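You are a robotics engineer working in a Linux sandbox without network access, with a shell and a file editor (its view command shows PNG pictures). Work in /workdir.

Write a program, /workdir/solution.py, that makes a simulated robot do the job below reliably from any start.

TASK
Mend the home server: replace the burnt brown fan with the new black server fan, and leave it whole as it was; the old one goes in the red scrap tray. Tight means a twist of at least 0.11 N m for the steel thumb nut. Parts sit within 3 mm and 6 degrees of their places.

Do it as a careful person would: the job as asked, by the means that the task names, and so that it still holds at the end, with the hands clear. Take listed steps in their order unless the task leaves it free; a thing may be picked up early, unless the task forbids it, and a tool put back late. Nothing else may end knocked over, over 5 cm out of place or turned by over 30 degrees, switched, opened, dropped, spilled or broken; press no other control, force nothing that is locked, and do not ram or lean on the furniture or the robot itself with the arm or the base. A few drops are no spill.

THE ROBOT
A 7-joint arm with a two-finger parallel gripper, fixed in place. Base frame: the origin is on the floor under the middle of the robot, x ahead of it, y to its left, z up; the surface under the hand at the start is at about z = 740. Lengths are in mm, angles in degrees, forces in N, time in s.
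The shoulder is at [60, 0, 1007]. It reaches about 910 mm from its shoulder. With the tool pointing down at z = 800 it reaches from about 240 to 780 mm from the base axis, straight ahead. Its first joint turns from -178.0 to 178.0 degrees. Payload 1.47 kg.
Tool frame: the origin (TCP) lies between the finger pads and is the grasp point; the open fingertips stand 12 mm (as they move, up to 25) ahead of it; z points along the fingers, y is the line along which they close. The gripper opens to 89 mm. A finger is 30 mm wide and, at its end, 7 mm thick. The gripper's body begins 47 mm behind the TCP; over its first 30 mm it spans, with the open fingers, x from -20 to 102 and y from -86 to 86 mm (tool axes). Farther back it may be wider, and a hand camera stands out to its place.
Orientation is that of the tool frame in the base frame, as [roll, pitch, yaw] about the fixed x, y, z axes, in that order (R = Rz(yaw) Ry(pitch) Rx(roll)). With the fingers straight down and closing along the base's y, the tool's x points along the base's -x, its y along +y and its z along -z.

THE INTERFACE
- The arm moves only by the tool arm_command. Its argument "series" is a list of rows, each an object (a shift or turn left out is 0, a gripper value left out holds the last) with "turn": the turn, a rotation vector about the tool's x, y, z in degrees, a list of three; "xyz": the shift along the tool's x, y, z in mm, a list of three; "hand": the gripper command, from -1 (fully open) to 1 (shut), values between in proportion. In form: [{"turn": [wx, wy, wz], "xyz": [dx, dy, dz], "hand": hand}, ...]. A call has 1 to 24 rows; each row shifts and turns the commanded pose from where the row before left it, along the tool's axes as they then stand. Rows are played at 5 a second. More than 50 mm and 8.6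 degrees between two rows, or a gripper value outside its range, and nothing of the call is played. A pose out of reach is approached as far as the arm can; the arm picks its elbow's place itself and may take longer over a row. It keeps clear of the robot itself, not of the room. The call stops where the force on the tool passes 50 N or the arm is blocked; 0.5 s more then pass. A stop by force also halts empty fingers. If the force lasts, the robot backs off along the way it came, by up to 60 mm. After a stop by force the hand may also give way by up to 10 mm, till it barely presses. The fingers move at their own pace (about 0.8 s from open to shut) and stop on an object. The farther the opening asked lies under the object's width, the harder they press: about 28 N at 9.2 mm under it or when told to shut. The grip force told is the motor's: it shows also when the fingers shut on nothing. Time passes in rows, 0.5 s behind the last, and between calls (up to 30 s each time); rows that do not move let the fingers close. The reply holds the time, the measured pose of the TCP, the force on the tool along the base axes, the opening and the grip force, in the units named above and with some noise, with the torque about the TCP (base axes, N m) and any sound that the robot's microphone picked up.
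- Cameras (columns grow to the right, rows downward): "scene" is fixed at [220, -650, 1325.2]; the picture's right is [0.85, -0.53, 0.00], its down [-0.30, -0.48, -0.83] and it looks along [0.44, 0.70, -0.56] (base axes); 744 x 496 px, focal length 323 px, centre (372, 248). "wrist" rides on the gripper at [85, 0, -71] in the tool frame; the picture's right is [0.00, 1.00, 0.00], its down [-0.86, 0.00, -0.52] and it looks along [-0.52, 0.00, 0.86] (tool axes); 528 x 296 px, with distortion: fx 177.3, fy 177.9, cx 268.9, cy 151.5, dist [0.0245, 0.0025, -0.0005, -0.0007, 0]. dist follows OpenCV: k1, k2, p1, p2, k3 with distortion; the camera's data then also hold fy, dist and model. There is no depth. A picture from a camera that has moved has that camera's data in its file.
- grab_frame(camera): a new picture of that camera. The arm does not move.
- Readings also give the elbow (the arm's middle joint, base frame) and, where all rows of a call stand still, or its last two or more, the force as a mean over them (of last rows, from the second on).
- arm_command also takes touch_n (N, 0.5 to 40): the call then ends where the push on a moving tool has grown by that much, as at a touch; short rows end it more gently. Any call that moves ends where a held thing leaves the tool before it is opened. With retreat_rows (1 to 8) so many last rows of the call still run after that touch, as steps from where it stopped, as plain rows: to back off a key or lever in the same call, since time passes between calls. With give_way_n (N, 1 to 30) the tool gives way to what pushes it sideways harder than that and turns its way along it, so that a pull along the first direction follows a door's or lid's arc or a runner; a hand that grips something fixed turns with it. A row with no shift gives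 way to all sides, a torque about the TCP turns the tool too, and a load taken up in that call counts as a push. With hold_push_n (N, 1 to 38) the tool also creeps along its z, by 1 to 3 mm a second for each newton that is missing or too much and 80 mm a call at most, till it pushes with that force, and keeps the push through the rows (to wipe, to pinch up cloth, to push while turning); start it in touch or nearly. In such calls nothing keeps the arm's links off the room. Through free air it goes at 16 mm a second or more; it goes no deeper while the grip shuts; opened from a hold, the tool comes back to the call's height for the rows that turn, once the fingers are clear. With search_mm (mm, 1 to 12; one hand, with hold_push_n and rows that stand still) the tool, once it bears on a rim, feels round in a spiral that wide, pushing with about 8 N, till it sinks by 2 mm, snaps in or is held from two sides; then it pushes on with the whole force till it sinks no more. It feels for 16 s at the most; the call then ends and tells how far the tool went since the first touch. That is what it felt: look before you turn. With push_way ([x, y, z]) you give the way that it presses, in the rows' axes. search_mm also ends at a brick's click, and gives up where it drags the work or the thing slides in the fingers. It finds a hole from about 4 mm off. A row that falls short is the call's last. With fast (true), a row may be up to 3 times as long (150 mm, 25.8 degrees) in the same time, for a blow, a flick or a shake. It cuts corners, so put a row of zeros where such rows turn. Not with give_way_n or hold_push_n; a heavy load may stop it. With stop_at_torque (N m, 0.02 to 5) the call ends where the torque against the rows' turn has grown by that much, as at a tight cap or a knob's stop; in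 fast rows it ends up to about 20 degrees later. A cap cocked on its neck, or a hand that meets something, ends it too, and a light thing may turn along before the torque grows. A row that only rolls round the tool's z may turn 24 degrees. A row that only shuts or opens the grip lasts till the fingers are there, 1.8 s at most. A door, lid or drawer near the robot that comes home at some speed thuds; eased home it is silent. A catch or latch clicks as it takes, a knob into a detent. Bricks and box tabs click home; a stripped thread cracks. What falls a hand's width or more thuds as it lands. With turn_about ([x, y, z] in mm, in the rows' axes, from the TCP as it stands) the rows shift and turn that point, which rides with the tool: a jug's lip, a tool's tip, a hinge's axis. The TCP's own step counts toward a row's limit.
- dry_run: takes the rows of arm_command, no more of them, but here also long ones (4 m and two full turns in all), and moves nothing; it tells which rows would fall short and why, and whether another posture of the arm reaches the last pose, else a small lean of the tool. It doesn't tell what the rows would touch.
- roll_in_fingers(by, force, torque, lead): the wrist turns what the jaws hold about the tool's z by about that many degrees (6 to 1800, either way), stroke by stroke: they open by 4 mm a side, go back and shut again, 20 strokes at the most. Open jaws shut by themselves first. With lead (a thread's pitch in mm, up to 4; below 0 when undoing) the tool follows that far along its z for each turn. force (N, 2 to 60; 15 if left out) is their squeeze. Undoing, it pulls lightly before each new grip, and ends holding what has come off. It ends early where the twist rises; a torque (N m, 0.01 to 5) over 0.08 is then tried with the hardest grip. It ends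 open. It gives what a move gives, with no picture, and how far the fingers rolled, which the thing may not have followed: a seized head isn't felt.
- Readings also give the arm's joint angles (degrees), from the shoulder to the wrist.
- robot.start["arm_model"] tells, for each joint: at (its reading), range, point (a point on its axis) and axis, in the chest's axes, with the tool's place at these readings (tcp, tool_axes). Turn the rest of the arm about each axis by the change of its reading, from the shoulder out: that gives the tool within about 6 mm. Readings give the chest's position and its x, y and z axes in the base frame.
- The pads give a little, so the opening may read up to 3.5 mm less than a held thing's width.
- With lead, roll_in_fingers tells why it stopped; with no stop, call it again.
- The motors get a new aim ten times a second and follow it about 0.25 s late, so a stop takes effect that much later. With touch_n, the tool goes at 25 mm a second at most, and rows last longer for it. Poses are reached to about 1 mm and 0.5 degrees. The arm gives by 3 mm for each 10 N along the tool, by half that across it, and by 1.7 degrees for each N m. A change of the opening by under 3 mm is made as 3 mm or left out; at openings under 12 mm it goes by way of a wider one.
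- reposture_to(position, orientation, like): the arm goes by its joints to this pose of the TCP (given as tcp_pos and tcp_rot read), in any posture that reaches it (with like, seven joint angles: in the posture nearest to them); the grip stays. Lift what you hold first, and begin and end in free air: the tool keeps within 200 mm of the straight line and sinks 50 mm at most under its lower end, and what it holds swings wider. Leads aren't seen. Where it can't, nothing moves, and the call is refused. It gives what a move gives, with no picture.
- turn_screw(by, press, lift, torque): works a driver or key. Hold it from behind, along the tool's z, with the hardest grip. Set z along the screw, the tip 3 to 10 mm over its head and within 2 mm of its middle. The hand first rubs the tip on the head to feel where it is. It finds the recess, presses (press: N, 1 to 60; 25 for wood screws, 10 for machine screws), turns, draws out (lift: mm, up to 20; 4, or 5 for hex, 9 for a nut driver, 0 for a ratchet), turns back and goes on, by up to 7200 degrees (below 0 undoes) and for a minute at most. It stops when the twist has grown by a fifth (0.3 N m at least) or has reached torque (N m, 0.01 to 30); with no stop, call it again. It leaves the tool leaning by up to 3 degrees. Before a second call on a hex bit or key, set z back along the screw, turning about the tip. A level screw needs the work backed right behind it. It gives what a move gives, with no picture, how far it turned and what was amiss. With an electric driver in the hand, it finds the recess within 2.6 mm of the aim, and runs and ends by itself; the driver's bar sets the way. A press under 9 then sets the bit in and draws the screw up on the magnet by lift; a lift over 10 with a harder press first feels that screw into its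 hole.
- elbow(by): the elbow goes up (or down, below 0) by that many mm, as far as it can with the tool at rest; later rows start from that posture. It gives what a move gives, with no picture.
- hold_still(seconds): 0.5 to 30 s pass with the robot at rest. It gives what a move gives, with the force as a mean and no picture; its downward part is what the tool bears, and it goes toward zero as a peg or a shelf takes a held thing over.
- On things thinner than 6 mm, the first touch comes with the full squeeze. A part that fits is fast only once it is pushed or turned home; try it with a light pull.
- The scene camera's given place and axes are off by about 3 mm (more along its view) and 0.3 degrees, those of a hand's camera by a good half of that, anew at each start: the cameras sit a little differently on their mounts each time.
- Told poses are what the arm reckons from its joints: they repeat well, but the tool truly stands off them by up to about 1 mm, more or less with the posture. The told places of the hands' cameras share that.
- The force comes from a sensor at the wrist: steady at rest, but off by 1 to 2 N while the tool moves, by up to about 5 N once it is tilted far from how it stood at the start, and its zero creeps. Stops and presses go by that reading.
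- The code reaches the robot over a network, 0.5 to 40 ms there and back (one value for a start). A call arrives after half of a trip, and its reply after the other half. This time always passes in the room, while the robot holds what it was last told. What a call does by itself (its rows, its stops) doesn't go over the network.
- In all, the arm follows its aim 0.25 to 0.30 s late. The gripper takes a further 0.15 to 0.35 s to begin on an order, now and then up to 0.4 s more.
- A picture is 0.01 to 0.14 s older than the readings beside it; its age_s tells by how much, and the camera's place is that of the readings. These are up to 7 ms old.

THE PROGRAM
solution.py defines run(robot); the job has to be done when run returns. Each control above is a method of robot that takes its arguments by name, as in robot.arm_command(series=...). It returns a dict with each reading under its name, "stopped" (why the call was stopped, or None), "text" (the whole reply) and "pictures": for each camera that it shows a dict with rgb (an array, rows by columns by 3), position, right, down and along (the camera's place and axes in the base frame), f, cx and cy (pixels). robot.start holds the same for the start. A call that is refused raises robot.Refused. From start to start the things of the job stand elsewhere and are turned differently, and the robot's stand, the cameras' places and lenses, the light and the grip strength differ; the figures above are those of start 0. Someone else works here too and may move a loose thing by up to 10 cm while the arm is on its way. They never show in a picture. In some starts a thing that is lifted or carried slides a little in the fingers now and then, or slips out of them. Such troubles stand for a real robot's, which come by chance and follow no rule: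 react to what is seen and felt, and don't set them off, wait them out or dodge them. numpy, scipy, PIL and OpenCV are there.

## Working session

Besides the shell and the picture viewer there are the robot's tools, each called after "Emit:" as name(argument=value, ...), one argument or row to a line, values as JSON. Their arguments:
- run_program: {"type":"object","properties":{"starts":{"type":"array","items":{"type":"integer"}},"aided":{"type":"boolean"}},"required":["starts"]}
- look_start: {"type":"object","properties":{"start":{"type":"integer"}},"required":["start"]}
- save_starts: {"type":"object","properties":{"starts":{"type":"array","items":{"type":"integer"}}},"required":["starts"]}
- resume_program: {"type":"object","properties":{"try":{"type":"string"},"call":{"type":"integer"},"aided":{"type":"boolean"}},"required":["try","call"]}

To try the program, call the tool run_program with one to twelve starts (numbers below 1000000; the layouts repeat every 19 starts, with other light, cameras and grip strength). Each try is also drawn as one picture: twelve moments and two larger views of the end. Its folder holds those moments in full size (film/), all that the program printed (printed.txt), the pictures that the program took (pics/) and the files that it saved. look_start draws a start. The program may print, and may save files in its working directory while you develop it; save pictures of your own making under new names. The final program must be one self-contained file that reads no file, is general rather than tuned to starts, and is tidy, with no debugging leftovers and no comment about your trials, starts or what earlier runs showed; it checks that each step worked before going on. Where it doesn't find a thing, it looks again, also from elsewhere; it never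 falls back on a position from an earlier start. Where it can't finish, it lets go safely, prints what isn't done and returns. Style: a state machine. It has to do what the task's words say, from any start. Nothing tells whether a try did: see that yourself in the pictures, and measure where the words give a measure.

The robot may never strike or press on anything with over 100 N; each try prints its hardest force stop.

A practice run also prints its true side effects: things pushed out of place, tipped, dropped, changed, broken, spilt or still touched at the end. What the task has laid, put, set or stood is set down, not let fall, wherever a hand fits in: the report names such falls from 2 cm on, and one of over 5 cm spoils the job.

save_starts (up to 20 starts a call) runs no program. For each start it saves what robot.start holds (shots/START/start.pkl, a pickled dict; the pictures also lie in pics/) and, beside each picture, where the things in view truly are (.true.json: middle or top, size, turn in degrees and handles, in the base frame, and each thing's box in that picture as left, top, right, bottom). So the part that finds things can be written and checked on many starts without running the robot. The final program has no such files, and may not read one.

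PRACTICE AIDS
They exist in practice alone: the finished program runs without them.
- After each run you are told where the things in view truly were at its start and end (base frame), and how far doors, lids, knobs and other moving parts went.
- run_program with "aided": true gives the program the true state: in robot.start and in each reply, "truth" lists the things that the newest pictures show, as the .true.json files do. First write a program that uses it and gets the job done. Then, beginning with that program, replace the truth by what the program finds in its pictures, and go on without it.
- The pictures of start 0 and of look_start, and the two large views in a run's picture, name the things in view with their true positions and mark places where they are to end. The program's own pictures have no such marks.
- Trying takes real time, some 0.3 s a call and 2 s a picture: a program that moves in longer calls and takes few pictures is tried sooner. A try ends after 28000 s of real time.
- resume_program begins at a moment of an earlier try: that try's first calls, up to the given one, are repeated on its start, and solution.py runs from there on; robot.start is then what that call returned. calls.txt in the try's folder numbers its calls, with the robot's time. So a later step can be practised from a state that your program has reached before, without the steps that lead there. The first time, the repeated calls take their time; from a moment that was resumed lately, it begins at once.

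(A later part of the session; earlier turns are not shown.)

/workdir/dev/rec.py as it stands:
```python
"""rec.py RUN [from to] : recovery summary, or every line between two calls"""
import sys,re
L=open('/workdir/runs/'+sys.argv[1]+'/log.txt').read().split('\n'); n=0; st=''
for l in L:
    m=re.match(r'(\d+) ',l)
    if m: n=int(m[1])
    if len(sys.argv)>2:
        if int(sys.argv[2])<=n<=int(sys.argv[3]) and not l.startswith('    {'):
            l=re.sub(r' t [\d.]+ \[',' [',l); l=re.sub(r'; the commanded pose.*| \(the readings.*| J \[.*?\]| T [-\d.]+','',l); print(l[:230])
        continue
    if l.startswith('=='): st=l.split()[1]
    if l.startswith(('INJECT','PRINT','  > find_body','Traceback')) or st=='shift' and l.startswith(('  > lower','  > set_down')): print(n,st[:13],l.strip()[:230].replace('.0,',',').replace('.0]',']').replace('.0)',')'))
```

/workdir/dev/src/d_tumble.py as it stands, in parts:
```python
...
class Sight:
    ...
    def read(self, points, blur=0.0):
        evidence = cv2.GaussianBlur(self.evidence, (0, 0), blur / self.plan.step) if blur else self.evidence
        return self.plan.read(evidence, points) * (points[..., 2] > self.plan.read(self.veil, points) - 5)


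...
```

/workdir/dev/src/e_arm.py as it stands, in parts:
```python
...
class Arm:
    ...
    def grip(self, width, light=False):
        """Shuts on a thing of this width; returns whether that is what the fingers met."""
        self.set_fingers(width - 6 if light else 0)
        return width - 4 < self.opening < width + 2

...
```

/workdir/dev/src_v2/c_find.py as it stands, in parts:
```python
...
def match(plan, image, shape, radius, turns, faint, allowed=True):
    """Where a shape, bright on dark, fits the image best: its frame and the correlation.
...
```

View /workdir/runs/014_start51/film.png

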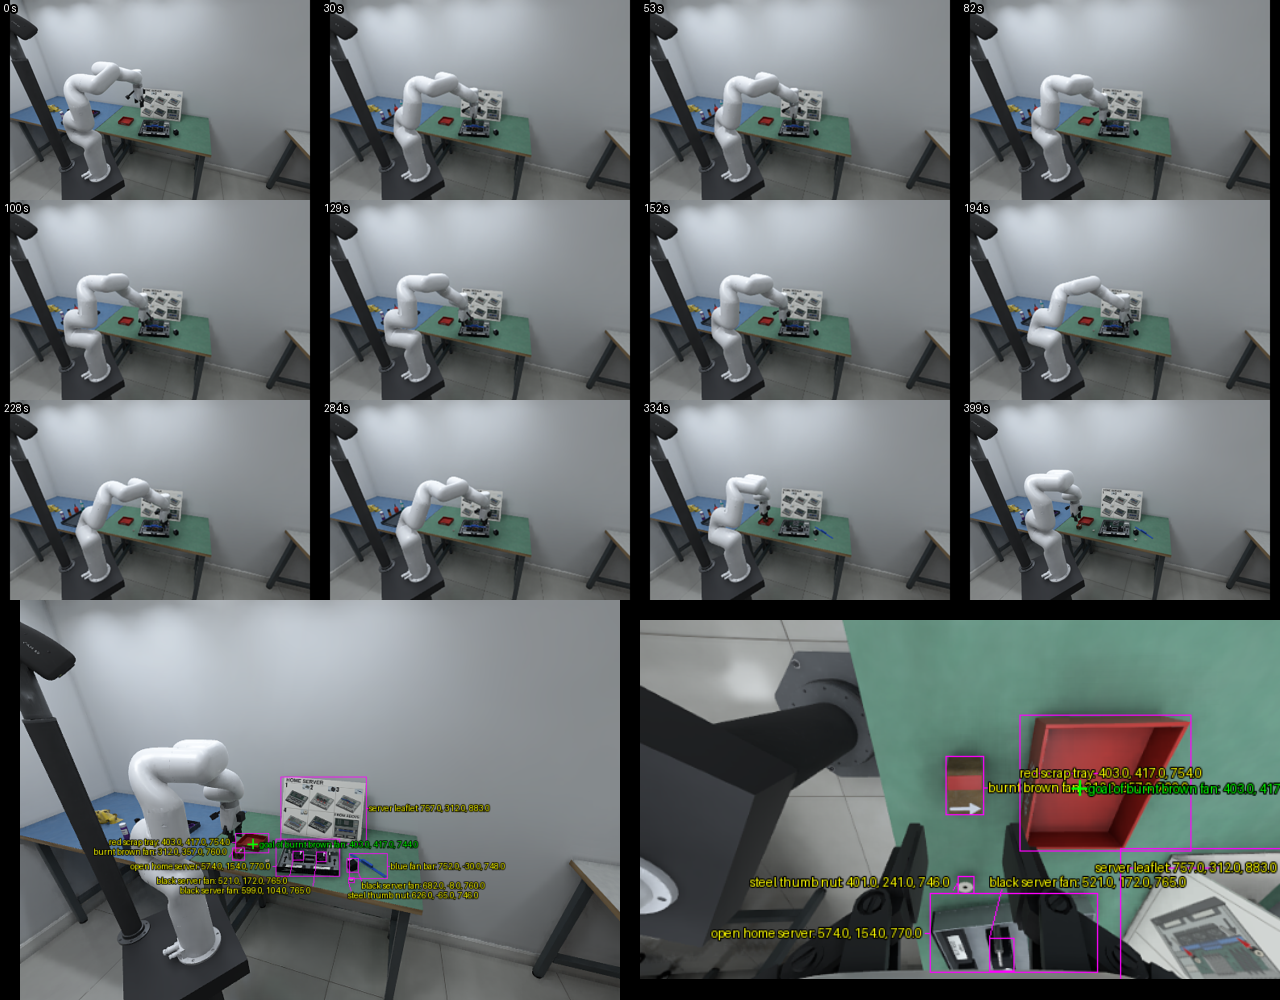

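```bash
cd /workdir/dev; for r in 40 44 46 55; do echo "=== $r"; python rec.py 014_start$r | head -34 | cut -c1-215; done; grep -h "offset_in_hand" ../runs/01[0-4]*/log.txt | grep -c None;  grep -h "offset_in_hand" ../runs/01[0-4]*/log.txt | wc -l
```

```text
=== 40
99 undo_nut INJECT left nut [465. 324. 860.] tilt 44
101 undo_nut PRINT undo_nut: the left nut slipped
112 search_server > find_body = B(480.6,304.4,790.5 tilt12 x[-0.08, -0.97, 0.21] z[0.03, 0.21, 0.98]) [0.8770930833354429] true [([480, 307, 795], -18, 0), ([595, 201, 794], -43, 0)]
112 search_server > find_body nut_at_rest = B(479.6,306.4,793.5 tilt0 x[1, 0, 0] z[0, 0, 1])
112 shift > lower_round P(479.6,306.4,816.2,f330,l0,t0) 36.0
118 shift > set_down P(371.3,400,769.4,f330,l0,t0)
130 search_nearby > find_body = B(371.7,400.6,744.1 tilt1 x[0.97, -0.23, -0.01] z[0.01, -0, 1]) [0.9997673327621768] true [([371, 401, 746], -17, 0), ([595, 201, 794], -43, 0)]
130 search_nearby > find_body nut_at_rest = B(371.7,400.6,746.1 tilt0 x[1, 0, 0] z[0, 0, 1])
188 undo_nut INJECT right nut [596. 200. 860.] tilt 32
190 undo_nut PRINT undo_nut: the right nut slipped
201 search_server > find_body = B(632.7,315.1,757.2 tilt13 x[0.01, -0.98, -0.18] z[-0.13, -0.18, 0.98]) [0.9900783916115123] true [([371, 401, 746], -17, 0), ([632, 315, 755], 9, 0)]
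201 search_server > find_body nut_at_rest = B(632.7,315.1,755.2 tilt0 x[1, 0, 0] z[0, 0, 1])
215 search_table > find_body = B(715.2,192,770.3 tilt162 x[-0.94, -0.35, -0.07] z[0.17, -0.26, -0.95]) [0.4777155515028369] true [([371, 401, 746], -17, 0), ([632, 315, 755], 9, 0)]
215 search_table > find_body nut_at_rest = B(713.2,195,775.3 tilt90 x[-0, -0, -1] z[-0.87, -0.5, 0])
215 shift > lower_round P(702.6,183.1,780.7,f50,l64,t0) 37.4
219 shift PRINT shift: the fingers did not close on the right nut
228 search_nearby > find_body = B(726.7,214.4,770.6 tilt16 x[0.96, -0.02, -0.27] z[0.27, 0.09, 0.96]) [0.4931470353823834] true [([371, 401, 746], -17, 0), ([632, 315, 755], 9, 0)]
228 search_nearby > find_body nut_at_rest = B(726.7,214.4,773.6 tilt90 x[-0, 0, -1] z[-0.94, 0.34, 0])
228 shift > lower_round P(711.8,219.9,782,f-20,l64,t0) 35.9
231 shift PRINT shift: the fingers did not close on the right nut
241 search_nearby > find_body = B(728.8,207.3,771.0 tilt172 x[0.48, -0.87, 0.14] z[0.11, -0.1, -0.99]) [0.49406978521386974] true [([371, 401, 746], -17, 0), ([632, 315, 755], 9, 0)]
241 search_nearby > find_body nut_at_rest = B(727.8,208.3,775.0 tilt90 x[-0, -0, -1] z[-0.94, -0.34, 0])
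241 shift > lower_round P(717,196.6,780.4,f50,l64,t0) 37.2
244 shift PRINT shift: the fingers did not close on the right nut
253 search_nearby > find_body = B(742,225.8,771.6 tilt175 x[0.78, -0.63, 0.06] z[0.09, 0.01, -1]) [0.4328340108609223] true [([371, 401, 746], -17, 0), ([632, 315, 755], 9, 0)]
253 search_nearby > find_body nut_at_rest = B(741,227.8,773.6 tilt90 x[-0, 0, -1] z[-0.98, 0.17, 0])
253 shift > lower_round P(721,231.3,781,f-10,l56,t0) 35.9
260 shift > set_down P(632.2,66.7,769.1,f-70,l-22,t0)
272 search_nearby > find_body = None None true [([371, 401, 746], -17, 0), ([632, 315, 755], 9, 0)]
283 search_server > find_body = B(633,315.4,757.1 tilt15 x[0.59, -0.8, -0.08] z[-0.15, -0.21, 0.97]) [0.9791831222833913] true [([371, 401, 746], -17, 0), ([632, 315, 755], 9, 0)]
283 search_server > find_body nut_at_rest = B(633,315.4,755.1 tilt0 x[1, 0, 0] z[0, 0, 1])
297 search_table > find_body = None None true [([371, 401, 746], -17, 0), ([632, 315, 755], 9, 0)]
305 search_table > find_body = None None true [([371, 401, 746], -17, 0), ([632, 315, 755], 9, 0)]
313 search_table > find_body = None None true [([371, 401, 746], -17, 0), ([632, 315, 755], 9, 0)]
=== 44
98 park INJECT left nut [200. 641. 861.] tilt 47
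100 park PRINT park: the left nut slipped
108 search_nearby > find_body = None None true [([55, 691, 746], 23, 0), ([428, 525, 794], -44, 0)]
119 search_server > find_body = None None true [([55, 691, 746], 23, 0), ([428, 525, 794], -44, 0)]
133 search_table > find_body = B(55.8,691.9,745.4 tilt8 x[0.92, 0.38, 0.1] z[-0.06, -0.13, 0.99]) [0.9997683039987041] true [([55, 691, 746], 23, 0), ([428, 525, 794], -44, 0)]
133 search_table > find_body nut_at_rest = B(55.8,690.9,746.4 tilt0 x[1, 0, 0] z[0, 0, 1])
193 park INJECT right nut [483. 438. 788.] tilt 0
195 park PRINT park: the right nut slipped
204 search_nearby > find_body = B(499,439.6,750.6 tilt171 x[-0.72, 0.69, -0.06] z[0.14, 0.06, -0.99]) [0.8729204538180331] true [([55, 691, 746], 23, 0), ([497, 440, 749], -111, 90)]
204 search_nearby > find_body nut_at_rest = B(497,439.6,749.6 tilt90 x[0, -0, -1] z[0.94, -0.34, 0])
204 shift > lower_round P(506.4,436.2,768.7,f340,l0,t0) 35.9
210 shift > set_down P(474.3,410.6,766.2,f325,l64,t0)
222 search_nearby > find_body = B(483.8,405.1,744.9 tilt3 x[0.29, -0.96, 0.02] z[-0.05, 0.01, 1]) [0.999755393012238] true [([55, 691, 746], 23, 0), ([483, 405, 746], -19, 0)]
222 search_nearby > find_body nut_at_rest = B(483.8,405.1,746.9 tilt0 x[1, 0, 0] z[0, 0, 1])
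232 park INJECT bar [342. 583. 861.] tilt 0
234 park PRINT park: the bar slipped
245 search_server > find_body = B(336.9,569.6,750.6 tilt3 x[-0.67, 0.74, 0.01] z[0.05, 0.03, 1]) [0.45793311610415255] true [([336, 571, 753], -48, 0)]
251 search_table PRINT search_table: the bar is not to be seen within reach
262 search_server > find_body = B(335.7,571,751.8 tilt4 x[0.67, -0.74, 0] z[0.05, 0.05, 1]) [0.4516455871469615] true [([336, 571, 753], -48, 0)]
268 search_table PRINT search_table: the bar is not to be seen within reach
279 search_server > find_body = B(336.8,569.9,752.3 tilt3 x[-0.67, 0.74, 0.01] z[0.04, 0.03, 1]) [0.44525701272308565] true [([336, 571, 753], -48, 0)]
285 search_table PRINT search_table: the bar is not to be seen within reach
296 search_server > find_body = B(336.8,570,751.0 tilt4 x[-0.67, 0.74, 0] z[0.05, 0.04, 1]) [0.449675556138128] true [([336, 571, 753], -48, 0)]
302 search_table PRINT search_table: the bar is not to be seen within reach
313 search_server > find_body = B(336.8,570.4,751.2 tilt2 x[0.67, -0.74, -0.01] z[0.04, 0.02, 1]) [0.45952374696045745] true [([336, 571, 753], -48, 0)]
319 search_table PRINT search_table: the bar is not to be seen within reach
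330 search_server > find_body = B(336.7,570.2,751.0 tilt3 x[0.67, -0.74, -0.01] z[0.04, 0.02, 1]) [0.44657429266670373] true [([336, 571, 753], -48, 0)]
336 search_table PRINT search_table: the bar is not to be seen within reach
347 search_server > find_body = B(336.5,570.7,751.2 tilt3 x[-0.67, 0.74, 0.01] z[0.05, 0.03, 1]) [0.467560174744698] true [([336, 571, 753], -48, 0)]
353 search_table PRINT search_table: the bar is not to be seen within reach
364 search_server > find_body = B(336.3,570.4,750.3 tilt3 x[0.67, -0.74, -0.01] z[0.05, 0.02, 1]) [0.45352037141399687] true [([336, 571, 753], -48, 0)]
370 search_table PRINT search_table: the bar is not to be seen within reach
381 search_server > find_body = B(335.2,571.8,752.3 tilt2 x[-0.67, 0.74, -0.01] z[0.02, 0.03, 1]) [0.4468554758240234] true [([336, 571, 753], -48, 0)]
387 search_table PRINT search_table: the bar is not to be seen within reach
=== 46
177 park INJECT bar [640. 195. 860.] tilt 32
179 park PRINT park: the bar slipped
190 search_server > find_body = B(644.3,194.7,758.4 tilt171 x[-0.33, 0.93, -0.14] z[-0.01, -0.16, -0.99]) [0.5375171397070978] true [([645, 194, 759], -70, 171)]
204 search_table > find_body = B(644.9,195.2,758.9 tilt172 x[-0.33, 0.93, -0.14] z[0.05, -0.13, -0.99]) [0.4902946717350467] true [([645, 194, 759], -70, 171)]
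204 search_table PRINT search_table: the bar is not to be seen within reach
217 search_server > find_body = B(644.1,194.8,758.4 tilt171 x[0.33, -0.93, 0.15] z[-0.01, -0.16, -0.99]) [0.5433296136408383] true [([645, 194, 759], -70, 171)]
231 search_table > find_body = B(644.6,195.7,760.1 tilt172 x[0.33, -0.93, 0.14] z[0.04, -0.13, -0.99]) [0.42961975492975885] true [([645, 194, 759], -70, 171)]
239 search_table > find_body = B(644.7,195.8,759.2 tilt171 x[0.33, -0.93, 0.15] z[0.1, -0.12, -0.99]) [0.5427482740742823] true [([645, 194, 759], -70, 171)]
239 search_table PRINT search_table: the bar is not to be seen within reach
250 search_server > find_body = B(644.6,194.7,758.1 tilt171 x[-0.33, 0.93, -0.15] z[-0.01, -0.16, -0.99]) [0.5281295795198856] true [([645, 194, 759], -70, 171)]
264 search_table > find_body = B(645.1,194.9,759.7 tilt172 x[-0.33, 0.93, -0.14] z[0.07, -0.13, -0.99]) [0.5000701610466659] true [([645, 194, 759], -70, 171)]
264 search_table PRINT search_table: the bar is not to be seen within reach
277 search_server > find_body = B(644.3,194.5,758.3 tilt171 x[-0.33, 0.93, -0.15] z[-0.02, -0.16, -0.99]) [0.53975284808458] true [([645, 194, 759], -70, 171)]
291 search_table > find_body = B(645.3,194.7,759.4 tilt172 x[-0.33, 0.93, -0.14] z[0.08, -0.12, -0.99]) [0.4830720691846616] true [([645, 194, 759], -70, 171)]
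291 search_table PRINT search_table: the bar is not to be seen within reach
304 search_server > find_body = B(644,195.5,758.3 tilt171 x[-0.33, 0.93, -0.15] z[0, -0.16, -0.99]) [0.5460257129771087] true [([645, 194, 759], -70, 171)]
318 search_table > find_body = B(644.5,195.8,759.5 tilt172 x[-0.33, 0.93, -0.14] z[0.04, -0.14, -0.99]) [0.43988656606304677] true [([645, 194, 759], -70, 171)]
326 search_table > find_body = B(644.8,195.4,759.9 tilt172 x[0.33, -0.93, 0.14] z[0.06, -0.13, -0.99]) [0.3961450795116459] true [([645, 194, 759], -70, 171)]
326 search_table PRINT search_table: the bar is not to be seen within reach
337 search_server > find_body = B(644.2,194.9,758.1 tilt171 x[-0.33, 0.93, -0.15] z[0.01, -0.15, -0.99]) [0.5291563864621016] true [([645, 194, 759], -70, 171)]
351 search_table > find_body = B(644.9,195.6,759.4 tilt172 x[0.33, -0.93, 0.14] z[0.07, -0.12, -0.99]) [0.5054594042883119] true [([645, 194, 759], -70, 171)]
351 search_table PRINT search_table: the bar is not to be seen within reach
364 search_server > find_body = B(644.4,194.5,758.1 tilt171 x[0.33, -0.93, 0.15] z[-0.01, -0.16, -0.99]) [0.5359835830711185] true [([645, 194, 759], -70, 171)]
378 search_table > find_body = B(645.1,195.4,758.8 tilt171 x[0.33, -0.93, 0.14] z[0.09, -0.12, -0.99]) [0.48606996868013214] true [([645, 194, 759], -70, 171)]
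378 search_table PRINT search_table: the bar is not to be seen within reach
391 search_server > find_body = B(644.1,194.9,758.3 tilt171 x[-0.33, 0.93, -0.15] z[-0.02, -0.16, -0.99]) [0.5359156197321575] true [([645, 194, 759], -70, 171)]
405 search_table > find_body = B(644.7,195.8,759.2 tilt172 x[0.33, -0.93, 0.14] z[0.08, -0.12, -0.99]) [0.42940495883898966] true [([645, 194, 759], -70, 171)]
413 search_table > find_body = B(644.3,196.8,758.4 tilt171 x[0.33, -0.93, 0.15] z[0.09, -0.12, -0.99]) [0.5735165390785548] true [([645, 194, 759], -70, 171)]
413 search_table PRINT search_table: the bar is not to be seen within reach
424 search_server > find_body = B(644.2,194.7,758.4 tilt171 x[-0.33, 0.93, -0.14] z[-0.02, -0.16, -0.99]) [0.5281487583818448] true [([645, 194, 759], -70, 171)]
438 search_table > find_body = B(644.9,195.1,759.5 tilt172 x[0.33, -0.93, 0.14] z[0.07, -0.13, -0.99]) [0.49653174678749096] true [([645, 194, 759], -70, 171)]
438 search_table PRINT search_table: the bar is not to be seen within reach
451 search_server > find_body = B(644.9,194.6,758.3 tilt171 x[0.33, -0.93, 0.14] z[0.09, -0.12, -0.99]) [0.5416073422358227] true [([645, 194, 759], -70, 171)]
465 search_table > find_body = B(644.3,195.4,758.5 tilt171 x[-0.33, 0.93, -0.15] z[0.08, -0.13, -0.99]) [0.4754076431183429] true [([645, 194, 759], -70, 171)]
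=== 55
242 fetch INJECT bar [137. 401. 824.] tilt 29
244 fetch PRINT fetch: the bar slipped
253 search_nearby > find_body = B(165.5,438.3,744.9 tilt102 x[-0.7, 0.71, -0] z[0.7, 0.68, -0.21]) [0.6822986910431319] true [([165, 438, 747], -46, 94)]
253 shift > lower_round P(173.9,429.7,768.1,f134.5,l0,t0) 26.5
256 shift PRINT shift: the fingers did not close on the bar
265 search_nearby > find_body = B(99.3,424.4,746.3 tilt118 x[-0.74, 0.67, -0] z[0.59, 0.66, -0.47]) [0.600568277313155] true [([100, 424, 747], -42, 94)]
265 shift > lower_round P(110,436.3,764.1,f408.1,l0,t0) 76.0
271 shift > set_down P(37.5,553.6,772.1,f348.1,l64,t0)
283 search_nearby > find_body = B(40.2,552.5,748.3 tilt2 x[-0.21, -0.98, -0] z[-0.04, 0.01, 1]) [0.844747595019909] true [([40, 553, 748], -102, 0)]
385 fetch INJECT right nut [524. 239. 841.] tilt 30
387 fetch PRINT fetch: the right nut slipped
396 search_nearby > find_body = None None true [([305, 417, 794], -92, 0), ([424, -2571, 9], 145, 90)]
408 search_server > find_body = None None true [([305, 417, 794], -92, 0), ([424, -2571, 9], 145, 90)]
422 search_table > find_body = None None true [([305, 417, 794], -92, 0), ([424, -2571, 9], 145, 90)]
430 search_table > find_body = None None true [([305, 417, 794], -92, 0), ([424, -2571, 9], 145, 90)]
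438 search_table > find_body = None None true [([305, 417, 794], -92, 0), ([424, -2571, 9], 145, 90)]
446 search_table > find_body = None None true [([305, 417, 794], -92, 0), ([424, -2571, 9], 145, 90)]
446 search_table PRINT search_table: the right nut is not to be seen within reach
455 search_nearby > find_body = None None true [([305, 417, 794], -92, 0), ([424, -2571, 9], 145, 90)]
472 search_server > find_body = B(300.9,467.5,744.3 tilt14 x[0.24, 0.97, 0.05] z[0.21, -0.11, 0.97]) [0.815796356143591] true [([305, 417, 794], -92, 0), ([424, -2571, 9], 145, 90)]
472 search_server > find_body nut_at_rest = B(304.9,463.5,738.3 tilt90 x[0, -0, -1] z[0.77, -0.64, 0])
486 search_table > find_body = None None true [([305, 417, 794], -92, 0), ([424, -2571, 9], 145, 90)]
494 search_table > find_body = None None true [([305, 417, 794], -92, 0), ([424, -2571, 9], 145, 90)]
502 search_table > find_body = B(522.5,709.8,748.5 tilt124 x[-1, -0.07, 0.02] z[-0.07, 0.82, -0.56]) [0.2822250985146542] true [([305, 417, 794], -92, 0), ([424, -2571, 9], 145, 90)]
502 search_table > find_body nut_at_rest = B(525.5,712.8,743.5 tilt0 x[1, 0, 0] z[0, 0, 1])
502 search_table PRINT search_table: there is no pose to look from
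503 search_nearby PRINT search_nearby: there is no pose to look from
503 search_nearby PRINT search_nearby: there is no pose to look from
503 search_nearby PRINT search_nearby: there is no pose to look from
503 search_nearby PRINT search_nearby: there is no pose to look from
503 search_nearby PRINT search_nearby: there is no pose to look from
503 search_nearby PRINT search_nearby: there is no pose to look from
503 search_nearby PRINT search_nearby: there is no pose to look from
503 search_nearby PRINT search_nearby: there is no pose to look from
14
213Exception ignored on flushing sys.stdout:
BrokenPipeError: [Errno 32] Broken pipe
```

```bash
cd /workdir; cat > dev/slips.py <<'E'
import glob,re,numpy as np
for f in sorted(glob.glob('/workdir/runs/*/log.txt')):
    L=open(f).read().split('\n'); st=''; inj=0; held=None; ev=[]; lifts=0; prev=None; grip=None
    for l in L:
        if l.startswith('=='): st=' '.join(l.split()[1:-4])
        if l.startswith('INJECT'): inj=1
        m=re.match(r'(\d+) (\w+) .* t ([\d.]+) (\[.*?\]) (\[.*?\]) .* w ([\d.]+) ([\d.]+)',l)
        if m:
            p=np.array(eval(m[4])); h=float(m[7])>5 and float(m[6])>7
            if h and not held: grip=(p,float(m[3]))
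            held=h; prev=p
        if l.startswith('PRINT') and 'slipped' in l:
            if not inj: ev.append('SLIP %s d=%s dt=%.0f'%(st,(prev-grip[0]).round().astype(int).tolist(),0))
            inj=0
        if ' PIC ' in l and held and st.startswith(('park','fit','scrap')):
            for nm,c,y,t in re.findall(r'(\w+) \[(.*?)\] y([-\d.]+) t([\d.]+)',l):
                c=np.array(eval(c)); d=c-prev; exp={'fan':-25,'bar':-21.5,'nut':-20.5}.get(nm)
                if exp and np.hypot(*d[:2])<25 and abs(d[2])<50 and (abs(d[2]-exp)>2.5 or float(t)>2): ev.append('slide %s %s %.0f t%s'%(st,nm,d[2]-exp,t))
    print(f.split('/')[-2],list(dict.fromkeys(ev))[:5])
E
python dev/slips.py | cut -c1-240; grep -B12 "offset_in_hand = None" runs/01[0-4]*/log.txt | grep "==" | awk '{print $2,$3,$4}' | sort | uniq -c
```

```text
008_start1 ['slide park left nut nut 4 t0', 'slide park right nut nut 3 t0', 'slide fit_fan new fan fan -5 t1']
008_start12 ['slide scrap_fan burnt fan fan -3 t0']
008_start3 ['slide park left nut nut 5 t0', 'slide park right nut nut 4 t0']
008_start5 []
008_start6 ['slide park right nut nut 3 t0', 'slide scrap_fan burnt fan fan -0 t10']
008_start8 ['slide park left nut nut 4 t0', 'slide park right nut nut 6 t0']
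010_start19 []
010_start21 ['SLIP fetch new fan d=[0, 0, 75] dt=0']
010_start23 ['slide scrap_fan burnt fan fan -11 t3', 'slide fit_bar bar bar -6 t0', 'SLIP fetch right nut d=[0, 0, 92] dt=0']
010_start26 []
010_start29 ['slide fit_fan new fan fan -13 t4']
010_start30 []
010_start32 ['slide park right nut nut -3 t0', 'SLIP fit_fan new fan d=[-97, 117, 75] dt=0', 'slide fit_fan new fan fan 14 t38', 'slide fit_fan new fan fan 15 t38']
010_start33 []
010_start34 ['SLIP fetch new fan d=[-1, 0, 75] dt=0']
010_start35 []
010_start36 ['slide scrap_fan burnt fan fan -5 t1', 'slide fit_bar bar bar -7 t1']
010_start37 []
011_start40 ['slide park bar bar 13 t125', 'slide park bar bar 14 t123', 'slide park bar bar 14 t120', 'slide park bar bar 14 t124', 'slide park bar bar 12 t127']
011_start42 ['slide scrap_fan burnt fan fan 9 t19']
011_start44 ['slide scrap_fan burnt fan fan 7 t32']
011_start46 ['SLIP fetch left nut d=[0, 0, 82] dt=0', 'slide fit_nut left nut nut -0 t180']
011_start48 []
011_start51 ['slide scrap_fan burnt fan fan -4 t0', 'slide fit_nut right nut nut 1 t180']
012_start2 []
012_start5 []
012_start9 []
013_start17 []
013_start2 ['SLIP shift left nut d=[-33, -3, 39] dt=0']
013_start5 []
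013_start9 []
014_start40 []
014_start44 []
014_start46 []
014_start51 ['slide scrap_fan burnt fan fan -18 t8', 'slide scrap_fan burnt fan fan -18 t7', 'slide scrap_fan burnt fan fan -19 t8', 'slide scrap_fan burnt fan fan -20 t12', 'slide scrap_fan burnt fan fan -19 t6']
014_start53 []
014_start55 []
014_start57 ['slide fit_nut right nut nut 0 t180']
014_start60 ['slide fit_nut left nut nut 0 t180']
      7 fit_fan new fan
      2 fit_nut left nut
      2 recover new fan
```

```bash
cd /workdir/dev; for r in 53 57 60; do echo "=== $r"; python rec.py 014_start$r | cut -c1-200; done; grep -n -B14 "offset_in_hand = None" ../runs/014_start5[37]/log.txt | grep -v "arm_\|like" | cut -c1-220 | head -30
```

```text
=== 53
161 park INJECT right nut [672. 185. 860.] tilt 0
163 park PRINT park: the right nut slipped
171 search_nearby > find_body = B(671.4,185.6,745.7 tilt179 x[0.99, -0.12, -0] z[0, 0.01, -1]) [0.9999635084108774] true [([671, 185, 746], -24, 0), ([430, 342, 746], -20, 0)]
171 search_nearby > find_body nut_at_rest = B(671.4,184.6,745.7 tilt0 x[1, 0, 0] z[0, 0, 1])
224 shift > lower_round P(801,231,771.9,f36.4,l22,t0) 44.0
230 shift > set_down P(718.2,99.6,771.9,f81.4,l22,t0)
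421 inspect PRINT Done: the new fan is in, the bar is clamped, and the burnt fan is in the tray.
=== 57
219 shift > lower_round P(675.8,378.9,772.1,f59.9,l22,t0) 44.0
225 shift > set_down P(645,269.3,772.1,f89.9,l22,t0)
239 fit_fan INJECT new fan [479. 446. 860.] tilt 0
241 fit_fan PRINT fit_fan: the new fan slipped
252 search_server > find_body = B(456.1,538.6,762.1 tilt63 x[0.69, -0.71, -0.14] z[-0.59, -0.67, 0.46]) [0.7398723738925653] true [([428, 504, 765], -50, 0), ([452, 537, 768], 135, 105), ([495, 423, 7
252 shift > lower_round P(456.1,538.6,771.8,f404.4,l0,t0) 60.8
258 shift > set_down P(123,611.3,767.3,f374.4,l64,t0)
272 search_nearby > find_body = B(141.5,616.9,753.4 tilt88 x[0.97, 0.25, -0.06] z[0.25, -0.97, 0.03]) [0.8538004064696193] true [([428, 504, 765], -50, 0), ([142, 616, 754], 104, 90), ([495, 423, 765]
272 shift > lower_round P(142.5,617.1,777.2,f374.6,l-22,t0) 56.9
279 shift > set_down P(123,611.3,764.4,f374.6,l64,t0)
333 fetch INJECT left nut [331. 603. 842.] tilt 26
335 fetch PRINT fetch: the left nut slipped
344 search_nearby > find_body = B(311.2,649.3,747.1 tilt166 x[0.33, -0.92, -0.23] z[-0.07, 0.23, -0.97]) [0.7460005630018248] true []
344 search_nearby > find_body nut_at_rest = B(311.2,648.3,744.1 tilt0 x[1, 0, 0] z[0, 0, 1])
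344 shift > lower_round P(318.1,644.3,768.3,f150,l0,t0) 36.0
351 shift > set_down P(123,611.3,771,f150,l0,t0)
363 search_nearby > find_body = B(114.1,616.7,744.3 tilt3 x[-0.01, 1, 0.03] z[0.04, -0.03, 1]) [0.9997962545402892] true [([114, 616, 746], -37, 180), ([563, 306, 746], 1, 0)]
363 search_nearby > find_body nut_at_rest = B(114.1,616.7,747.3 tilt180 x[-1, 0, -0] z[0, 0, -1])
363 shift > lower_round P(100.3,608.8,767.7,f390,l64,t0) 36.0
370 shift > set_down P(123,611.3,769.1,f360,l-22,t0)
382 search_nearby > find_body = B(117.7,611.9,744.0 tilt1 x[1, -0.09, -0.01] z[0.01, -0, 1]) [0.9998288151205027] true [([118, 612, 746], -113, 0), ([563, 306, 746], 1, 0)]
382 search_nearby > find_body nut_at_rest = B(117.7,611.9,746.0 tilt0 x[1, 0, 0] z[0, 0, 1])
469 fit_nut INJECT right nut [552. 329. 860.] tilt 50
471 fit_nut PRINT fit_nut: the right nut slipped
479 search_nearby > find_body = B(637,224.4,743.6 tilt17 x[0.1, -0.96, 0.26] z[-0.15, 0.25, 0.96]) [0.9879255553190197] true [([404, 533, 794], 131, 0), ([636, 224, 746], 173, 180)]
479 search_nearby > find_body nut_at_rest = B(636,225.4,744.6 tilt0 x[1, 0, 0] z[0, 0, 1])
553 inspect PRINT Done: the new fan is in, the bar is clamped, and the burnt fan is in the tray.
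=== 60
176 park INJECT bar [435. 412. 860.] tilt 0
178 park PRINT park: the bar slipped
189 search_server > find_body = B(436.5,406.7,793.1 tilt4 x[-0.21, 0.98, -0] z[0.06, 0.01, 1]) [0.7081936915204564] true [([436, 406, 793], -78, 0)]
189 shift > lower_round P(436,406.6,813.2,f101.9,l0,t0) 30.0
195 shift > set_down P(676.1,231.7,769.1,f101.9,l0,t0)
207 search_nearby > find_body = B(677.1,229.9,747.7 tilt2 x[-0.2, 0.98, 0.01] z[-0.03, -0.01, 1]) [0.7076375235495199] true [([677, 231, 748], -78, 0)]
251 fetch INJECT new fan [576. 253. 860.] tilt 47
253 fetch PRINT fetch: the new fan slipped
263 search_nearby > find_body = B(448.8,250.1,759.2 tilt179 x[-0.79, 0.61, 0.01] z[0, 0.02, -1]) [0.7642980629147423] true []
275 search_nearby > find_body = B(450,249.6,757.0 tilt91 x[-0, -0.03, 1] z[0.8, -0.6, -0.02]) [0.8733006660203623] true []
275 shift > lower_round P(440.2,257,769.6,f322.9,l56,t0) 45.0
283 shift > set_down P(496.3,249.8,777.8,f322.9,l-22,t0)
297 search_nearby > find_body = B(494.1,252.3,757.1 tilt177 x[0.78, -0.62, 0.06] z[0.05, -0.04, -1]) [0.8480866526481149] true [([361, 427, 765], -10, 0), ([494, 252, 760], 143, 90), ([463, 408, 765],
297 shift > lower_round P(483.3,261,777.9,f-38.5,l64,t0) 44.1
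300 shift PRINT shift: the fingers met something beside the new fan
311 search_nearby > find_body = B(494.2,252.1,757.1 tilt175 x[0.78, -0.62, 0.08] z[0.07, -0.05, -1]) [0.8356794780698255] true [([361, 427, 765], -10, 0), ([494, 252, 760], 143, 90), ([463, 408, 765],
311 shift > lower_round P(493,253,772,f141.9,l-22,t0) 44.2
314 shift PRINT shift: the fingers did not close on the new fan
326 search_nearby > find_body = B(558.8,221.8,757.1 tilt1 x[0.83, -0.56, -0.01] z[0.02, 0.02, 1]) [0.7010947641273998] true [([361, 427, 765], -10, 0), ([559, 221, 760], -16, 90), ([463, 408, 765], -1
326 shift > lower_round P(548.6,228.7,769.6,f325.6,l56,t0) 44.9
333 shift > set_down P(496.3,249.8,778,f310.6,l-22,t0)
387 fetch INJECT left nut [226. 439. 860.] tilt 34
389 fetch PRINT fetch: the left nut slipped
397 search_nearby > find_body = B(269.3,496,743.2 tilt17 x[0.49, 0.82, 0.3] z[-0.17, -0.25, 0.95]) [0.9986912675193785] true [([268, 494, 746], -60, 180), ([596, 375, 746], 32, 0)]
397 search_nearby > find_body nut_at_rest = B(267.3,494,744.2 tilt0 x[1, 0, 0] z[0, 0, 1])
479 fetch INJECT right nut [596. 376. 823.] tilt 30
481 fetch PRINT fetch: the right nut slipped
491 search_nearby > find_body = B(569.6,457.3,746.6 tilt26 x[0.72, -0.62, -0.31] z[0, -0.45, 0.9]) [0.728261370497935] true [([324, 433, 794], -109, 180), ([568, 453, 749], 2, 90)]
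491 search_nearby > find_body nut_at_rest = B(569.6,453.3,747.6 tilt90 x[-0, 0, -1] z[0.17, 0.98, 0])
491 shift > lower_round P(571.6,453,768.2,f350,l0,t0) 29.0
497 shift > set_down P(496.3,249.8,770.8,f320,l0,t0)
510 search_nearby > find_body = B(497.1,252.1,749.7 tilt167 x[-0.23, 0.97, 0.12] z[0.16, 0.16, -0.97]) [0.833522544689099] true [([324, 433, 794], -109, 180), ([496, 251, 749], -40, 90)]
510 search_nearby > find_body nut_at_rest = B(496.1,251.1,749.7 tilt90 x[0, 0, -1] z[0.64, 0.77, 0])
510 shift > lower_round P(502.6,258.7,768.2,f410,l0,t0) 35.9
516 shift > set_down P(496.3,249.8,765.4,f455,l64,t0)
528 search_nearby > find_body = B(495.7,259.2,743.6 tilt3 x[0.97, 0.25, 0.01] z[0, -0.05, 1]) [0.9996806580646663] true [([324, 433, 794], -109, 180), ([496, 258, 746], -63, 0)]
528 search_nearby > find_body nut_at_rest = B(495.7,258.2,746.6 tilt0 x[1, 0, 0] z[0, 0, 1])
603 inspect PRINT Done: the new fan is in, the bar is clamped, and the burnt fan is in the tray.
```

```bash
cd /workdir/dev; python rec.py 014_start60 275 316 | grep -v "PIC $" | cut -c1-235
```

```text
  > find_body = B(450.0,249.6,757.0 tilt91 x[-0.0, -0.03, 1.0] z[0.8, -0.6, -0.02]) [0.8733006660203623] true []
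  > find_fan = None
  > spot = None
  > find_fan = None
  > spot = None
  > find_fan = None
  > spot = None
  > find_fan = None
  > spot = None
== shift new fan call 275 t 454.6
  > lower_round P(440.2,257.0,769.6,f322.9,l56,t0) 45.0
276 arm_ 24  [440.4, 257.3, 860.0] [179.9, -31.9, -37.1] F [-0.1, -0.5, -0.7] w 45.1 0.1 e [0.2, 0.3, -0.2] 
277 arm_ 6  [440.3, 257.4, 819.1] [179.8, -56.0, -37.1] F [0.3, 0.1, -0.2] w 45.1 0.0 e [0.2, 0.4, -0.5] 
278 arm_ 13 {'touch_n': 6} [440.4, 257.7, 768.9] [179.8, -56.0, -37.0] F [0.2, -0.3, 0.0] w 45.1 0.1 e [0.2, 0.7, -0.7] 
279 arm_ 1  [440.3, 257.8, 768.9] [179.8, -55.9, -37.0] F [0.4, -0.2, -0.3] w 27.9 28.0 e [0.1, 0.8, -0.7] 
280 arm_ 7 {'touch_n': 10} [440.2, 257.3, 789.0] [179.8, -55.9, -37.0] F [0.4, 0.0, -0.8] w 27.9 27.6 e [0.0, 0.3, -0.6] 
281 arm_ 5  [440.0, 257.5, 863.4] [179.8, -55.9, -37.0] F [0.3, -0.4, -1.1] w 27.9 27.9 e [-0.2, 0.5, -0.5] 
282 arm_ 8  [440.5, 257.1, 863.3] [-179.8, 0.1, -37.2] F [0.0, -0.4, -0.8] w 27.9 27.9 e [0.3, 0.1, -0.6] 
283 arm_ 4  [496.3, 250.1, 863.2] [-179.7, 22.3, -37.1] F [0.0, -0.4, -0.6] w 27.9 27.9 e [-0.0, 0.3, -0.6] 
  > set_down P(496.3,249.8,777.8,f322.9,l-22,t0)
284 arm_ 3  [496.4, 249.6, 817.0] [179.9, 22.1, -37.2] F [0.2, 0.2, -0.4] w 27.9 27.5 e [0.0, -0.2, -0.8] 
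285 arm_ 24 {'touch_n': 3} [496.5, 250.0, 778.4] [179.9, 22.1, -37.2] F [0.0, -0.1, 0.4] w 27.9 28.0 e [0.1, 0.2, 8.6] stopped in row 22: the force on the tool changed by as much as was asked
286 arm_ 1  [496.5, 250.0, 778.3] [179.8, 22.1, -37.2] F [0.0, 0.1, -0.2] w 38.0 0.0 e [0.1, 0.2, -0.1] 
287 arm_ 6  [496.6, 250.1, 859.9] [179.9, 22.1, -37.2] F [0.0, 0.1, -0.3] w 38.0 0.0 e [0.2, 0.3, -0.3] 
== search_nearby new fan call 287 t 491.2
288 arm_ 7  [496.4, 249.9, 940.6] [-179.9, -0.1, -60.2] F [0.2, 0.0, -0.3] w 88.8 0.1 e [-0.0, 0.1, 0.4] 
289 PIC black server fan [494, 252, 760] y143.0 t90
  > find_fan = None
  > spot = None
  > find_fan = None
  > spot = None
290 arm_ 4  [458.8, 194.1, 860.3] [-179.9, 0.0, -60.2] F [0.3, 0.1, 0.1] w 88.8 0.0 e [-0.4, 0.2, 0.1] 
291 PIC black server fan [361, 427, 765] y-10.0 t0
292 arm_ 5  [563.4, 254.3, 860.1] [-179.9, -0.1, -60.2] F [0.2, 0.2, 0.1] w 88.8 0.1 e [0.1, 0.8, -0.1] 
294 arm_ 23  [533.3, 305.7, 860.7] [179.8, -0.1, 119.9] F [-0.1, 0.1, -0.4] w 88.8 0.0 e [-0.3, 0.1, 0.5] 
296 arm_ 5  [430.2, 245.8, 860.1] [179.8, 0.0, 119.8] F [0.4, 0.0, -0.8] w 88.8 0.0 e [0.7, -0.2, -0.1] 
  > find_body = B(494.1,252.3,757.1 tilt177 x[0.78, -0.62, 0.06] z[0.05, -0.04, -1.0]) [0.8480866526481149] true [([361.0, 427.0, 765.0], -10.0, 0), ([494.0, 252.0, 760.0], 143.0, 90), ([463.0, 408.0, 765.0], -10.0, 0)]
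  > find_fan = None
  > spot = None
  > find_fan = None
  > spot = None
  > find_fan = None
  > spot = None
  > find_fan = None
  > spot = None
== shift new fan call 297 t 505.9
  > lower_round P(483.3,261.0,777.9,f-38.5,l64,t0) 44.1
298 arm_ 24  [483.5, 261.4, 860.2] [-179.9, -32.1, -38.9] F [0.2, 0.0, -0.4] w 44.3 0.1 e [0.3, 0.4, 0.0] 
299 arm_ 6  [483.4, 261.5, 828.2] [-179.5, -63.9, -39.0] F [0.6, 0.0, -0.6] w 44.3 0.1 e [0.2, 0.5, 0.4] 
300 arm_ 13 {'touch_n': 6} [483.3, 261.3, 785.3] [-179.6, -63.7, -38.9] F [0.2, 0.1, -0.5] w 44.3 0.1 e [0.0, 0.3, 7.4] stopped in row 13: the force on the tool changed by as much as was asked
PRINT shift: the fingers met something beside the new fan
== recover new fan call 300 t 524.3
301 arm_ 13  [483.7, 261.7, 860.6] [179.9, -0.1, -38.6] F [0.0, 0.1, -0.4] w 44.3 0.1 e [0.5, 0.7, 0.4] 
== search_nearby new fan call 301 t 527.4
302 arm_ 4  [493.8, 253.0, 941.1] [180.0, -0.3, -60.0] F [0.0, -0.1, -0.7] w 88.4 0.1 e [-0.3, 0.6, 0.9] 
  > find_fan = None
  > spot = None
  > find_fan = None
  > spot = None
304 arm_ 4  [457.0, 196.6, 860.3] [-179.9, 0.0, -60.0] F [0.3, -0.1, -0.4] w 88.4 0.0 e [-0.4, 0.4, 0.1] 
306 arm_ 5  [561.1, 256.4, 860.1] [180.0, 0.0, -60.0] F [0.0, 0.2, -0.2] w 88.4 0.1 e [-0.0, -0.1, -0.1] 
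308 arm_ 23  [531.3, 309.0, 859.8] [179.8, 0.0, 120.1] F [0.1, 0.1, -0.2] w 88.4 0.1 e [0.3, 0.5, -0.4] 
310 arm_ 5  [426.5, 248.2, 860.5] [179.8, 0.1, 120.0] F [0.2, 0.0, -0.4] w 88.4 0.1 e [-0.7, 0.0, 0.3] 
  > find_body = B(494.2,252.1,757.1 tilt175 x[0.78, -0.62, 0.08] z[0.07, -0.05, -1.0]) [0.8356794780698255] true [([361.0, 427.0, 765.0], -10.0, 0), ([494.0, 252.0, 760.0], 143.0, 90), ([463.0, 408.0, 765.0], -10.0, 0)]
  > find_fan = None
  > spot = None
  > find_fan = None
  > spot = None
  > find_fan = None
  > spot = None
  > find_fan = None
  > spot = None
== shift new fan call 311 t 541.8
  > lower_round P(493.0,253.0,772.0,f141.9,l-22,t0) 44.2
312 arm_ 9  [492.7, 253.4, 821.6] [-180.0, 21.9, 141.9] F [0.0, -0.2, -0.2] w 43.7 0.1 e [-0.4, 0.4, -0.4] 
313 arm_ 13 {'touch_n': 6} [492.7, 253.3, 771.5] [180.0, 21.9, 141.8] F [0.0, 0.1, -0.2] w 43.7 0.2 e [-0.3, 0.3, -0.5] 
314 arm_ 1  [492.9, 253.4, 772.3] [180.0, 21.9, 141.9] F [0.2, 0.2, -0.5] w 0.0 21.0 e [-0.1, 0.4, 0.3] 
PRINT shift: the fingers did not close on the new fan
== recover new fan call 314 t 556.6
315 arm_ 6  [492.9, 252.9, 860.2] [-180.0, 21.9, 141.8] F [0.3, 0.1, -0.2] w 0.0 20.6 e [-0.1, -0.1, -0.0] 
316 elbo 0 {'by': 100} [493.1, 253.2, 860.4] [-180.0, 21.9, 141.8] F [0.4, 0.2, -0.3] w 0.0 20.8 e [0.1, 0.2, 0.2] out of reach, approached as far as the arm can: row 1
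== search_nearby new fan call 316 t 559.4
```

```bash
cd /workdir/runs; python - <<'E'
import cv2,numpy as np
ims=[cv2.imread(f) for f in ('014_start60/fit_263.png','014_start60/fit_275.png','014_start60/fit_297.png','014_start60/fit_311.png','014_start60/fit_397.png','014_start57/fit_479.png')]
cv2.imwrite('/tmp/v/a.png',np.vstack([np.hstack(ims[i:i+2]) for i in (0,2,4)]))
E
```

```text
(no output)
```

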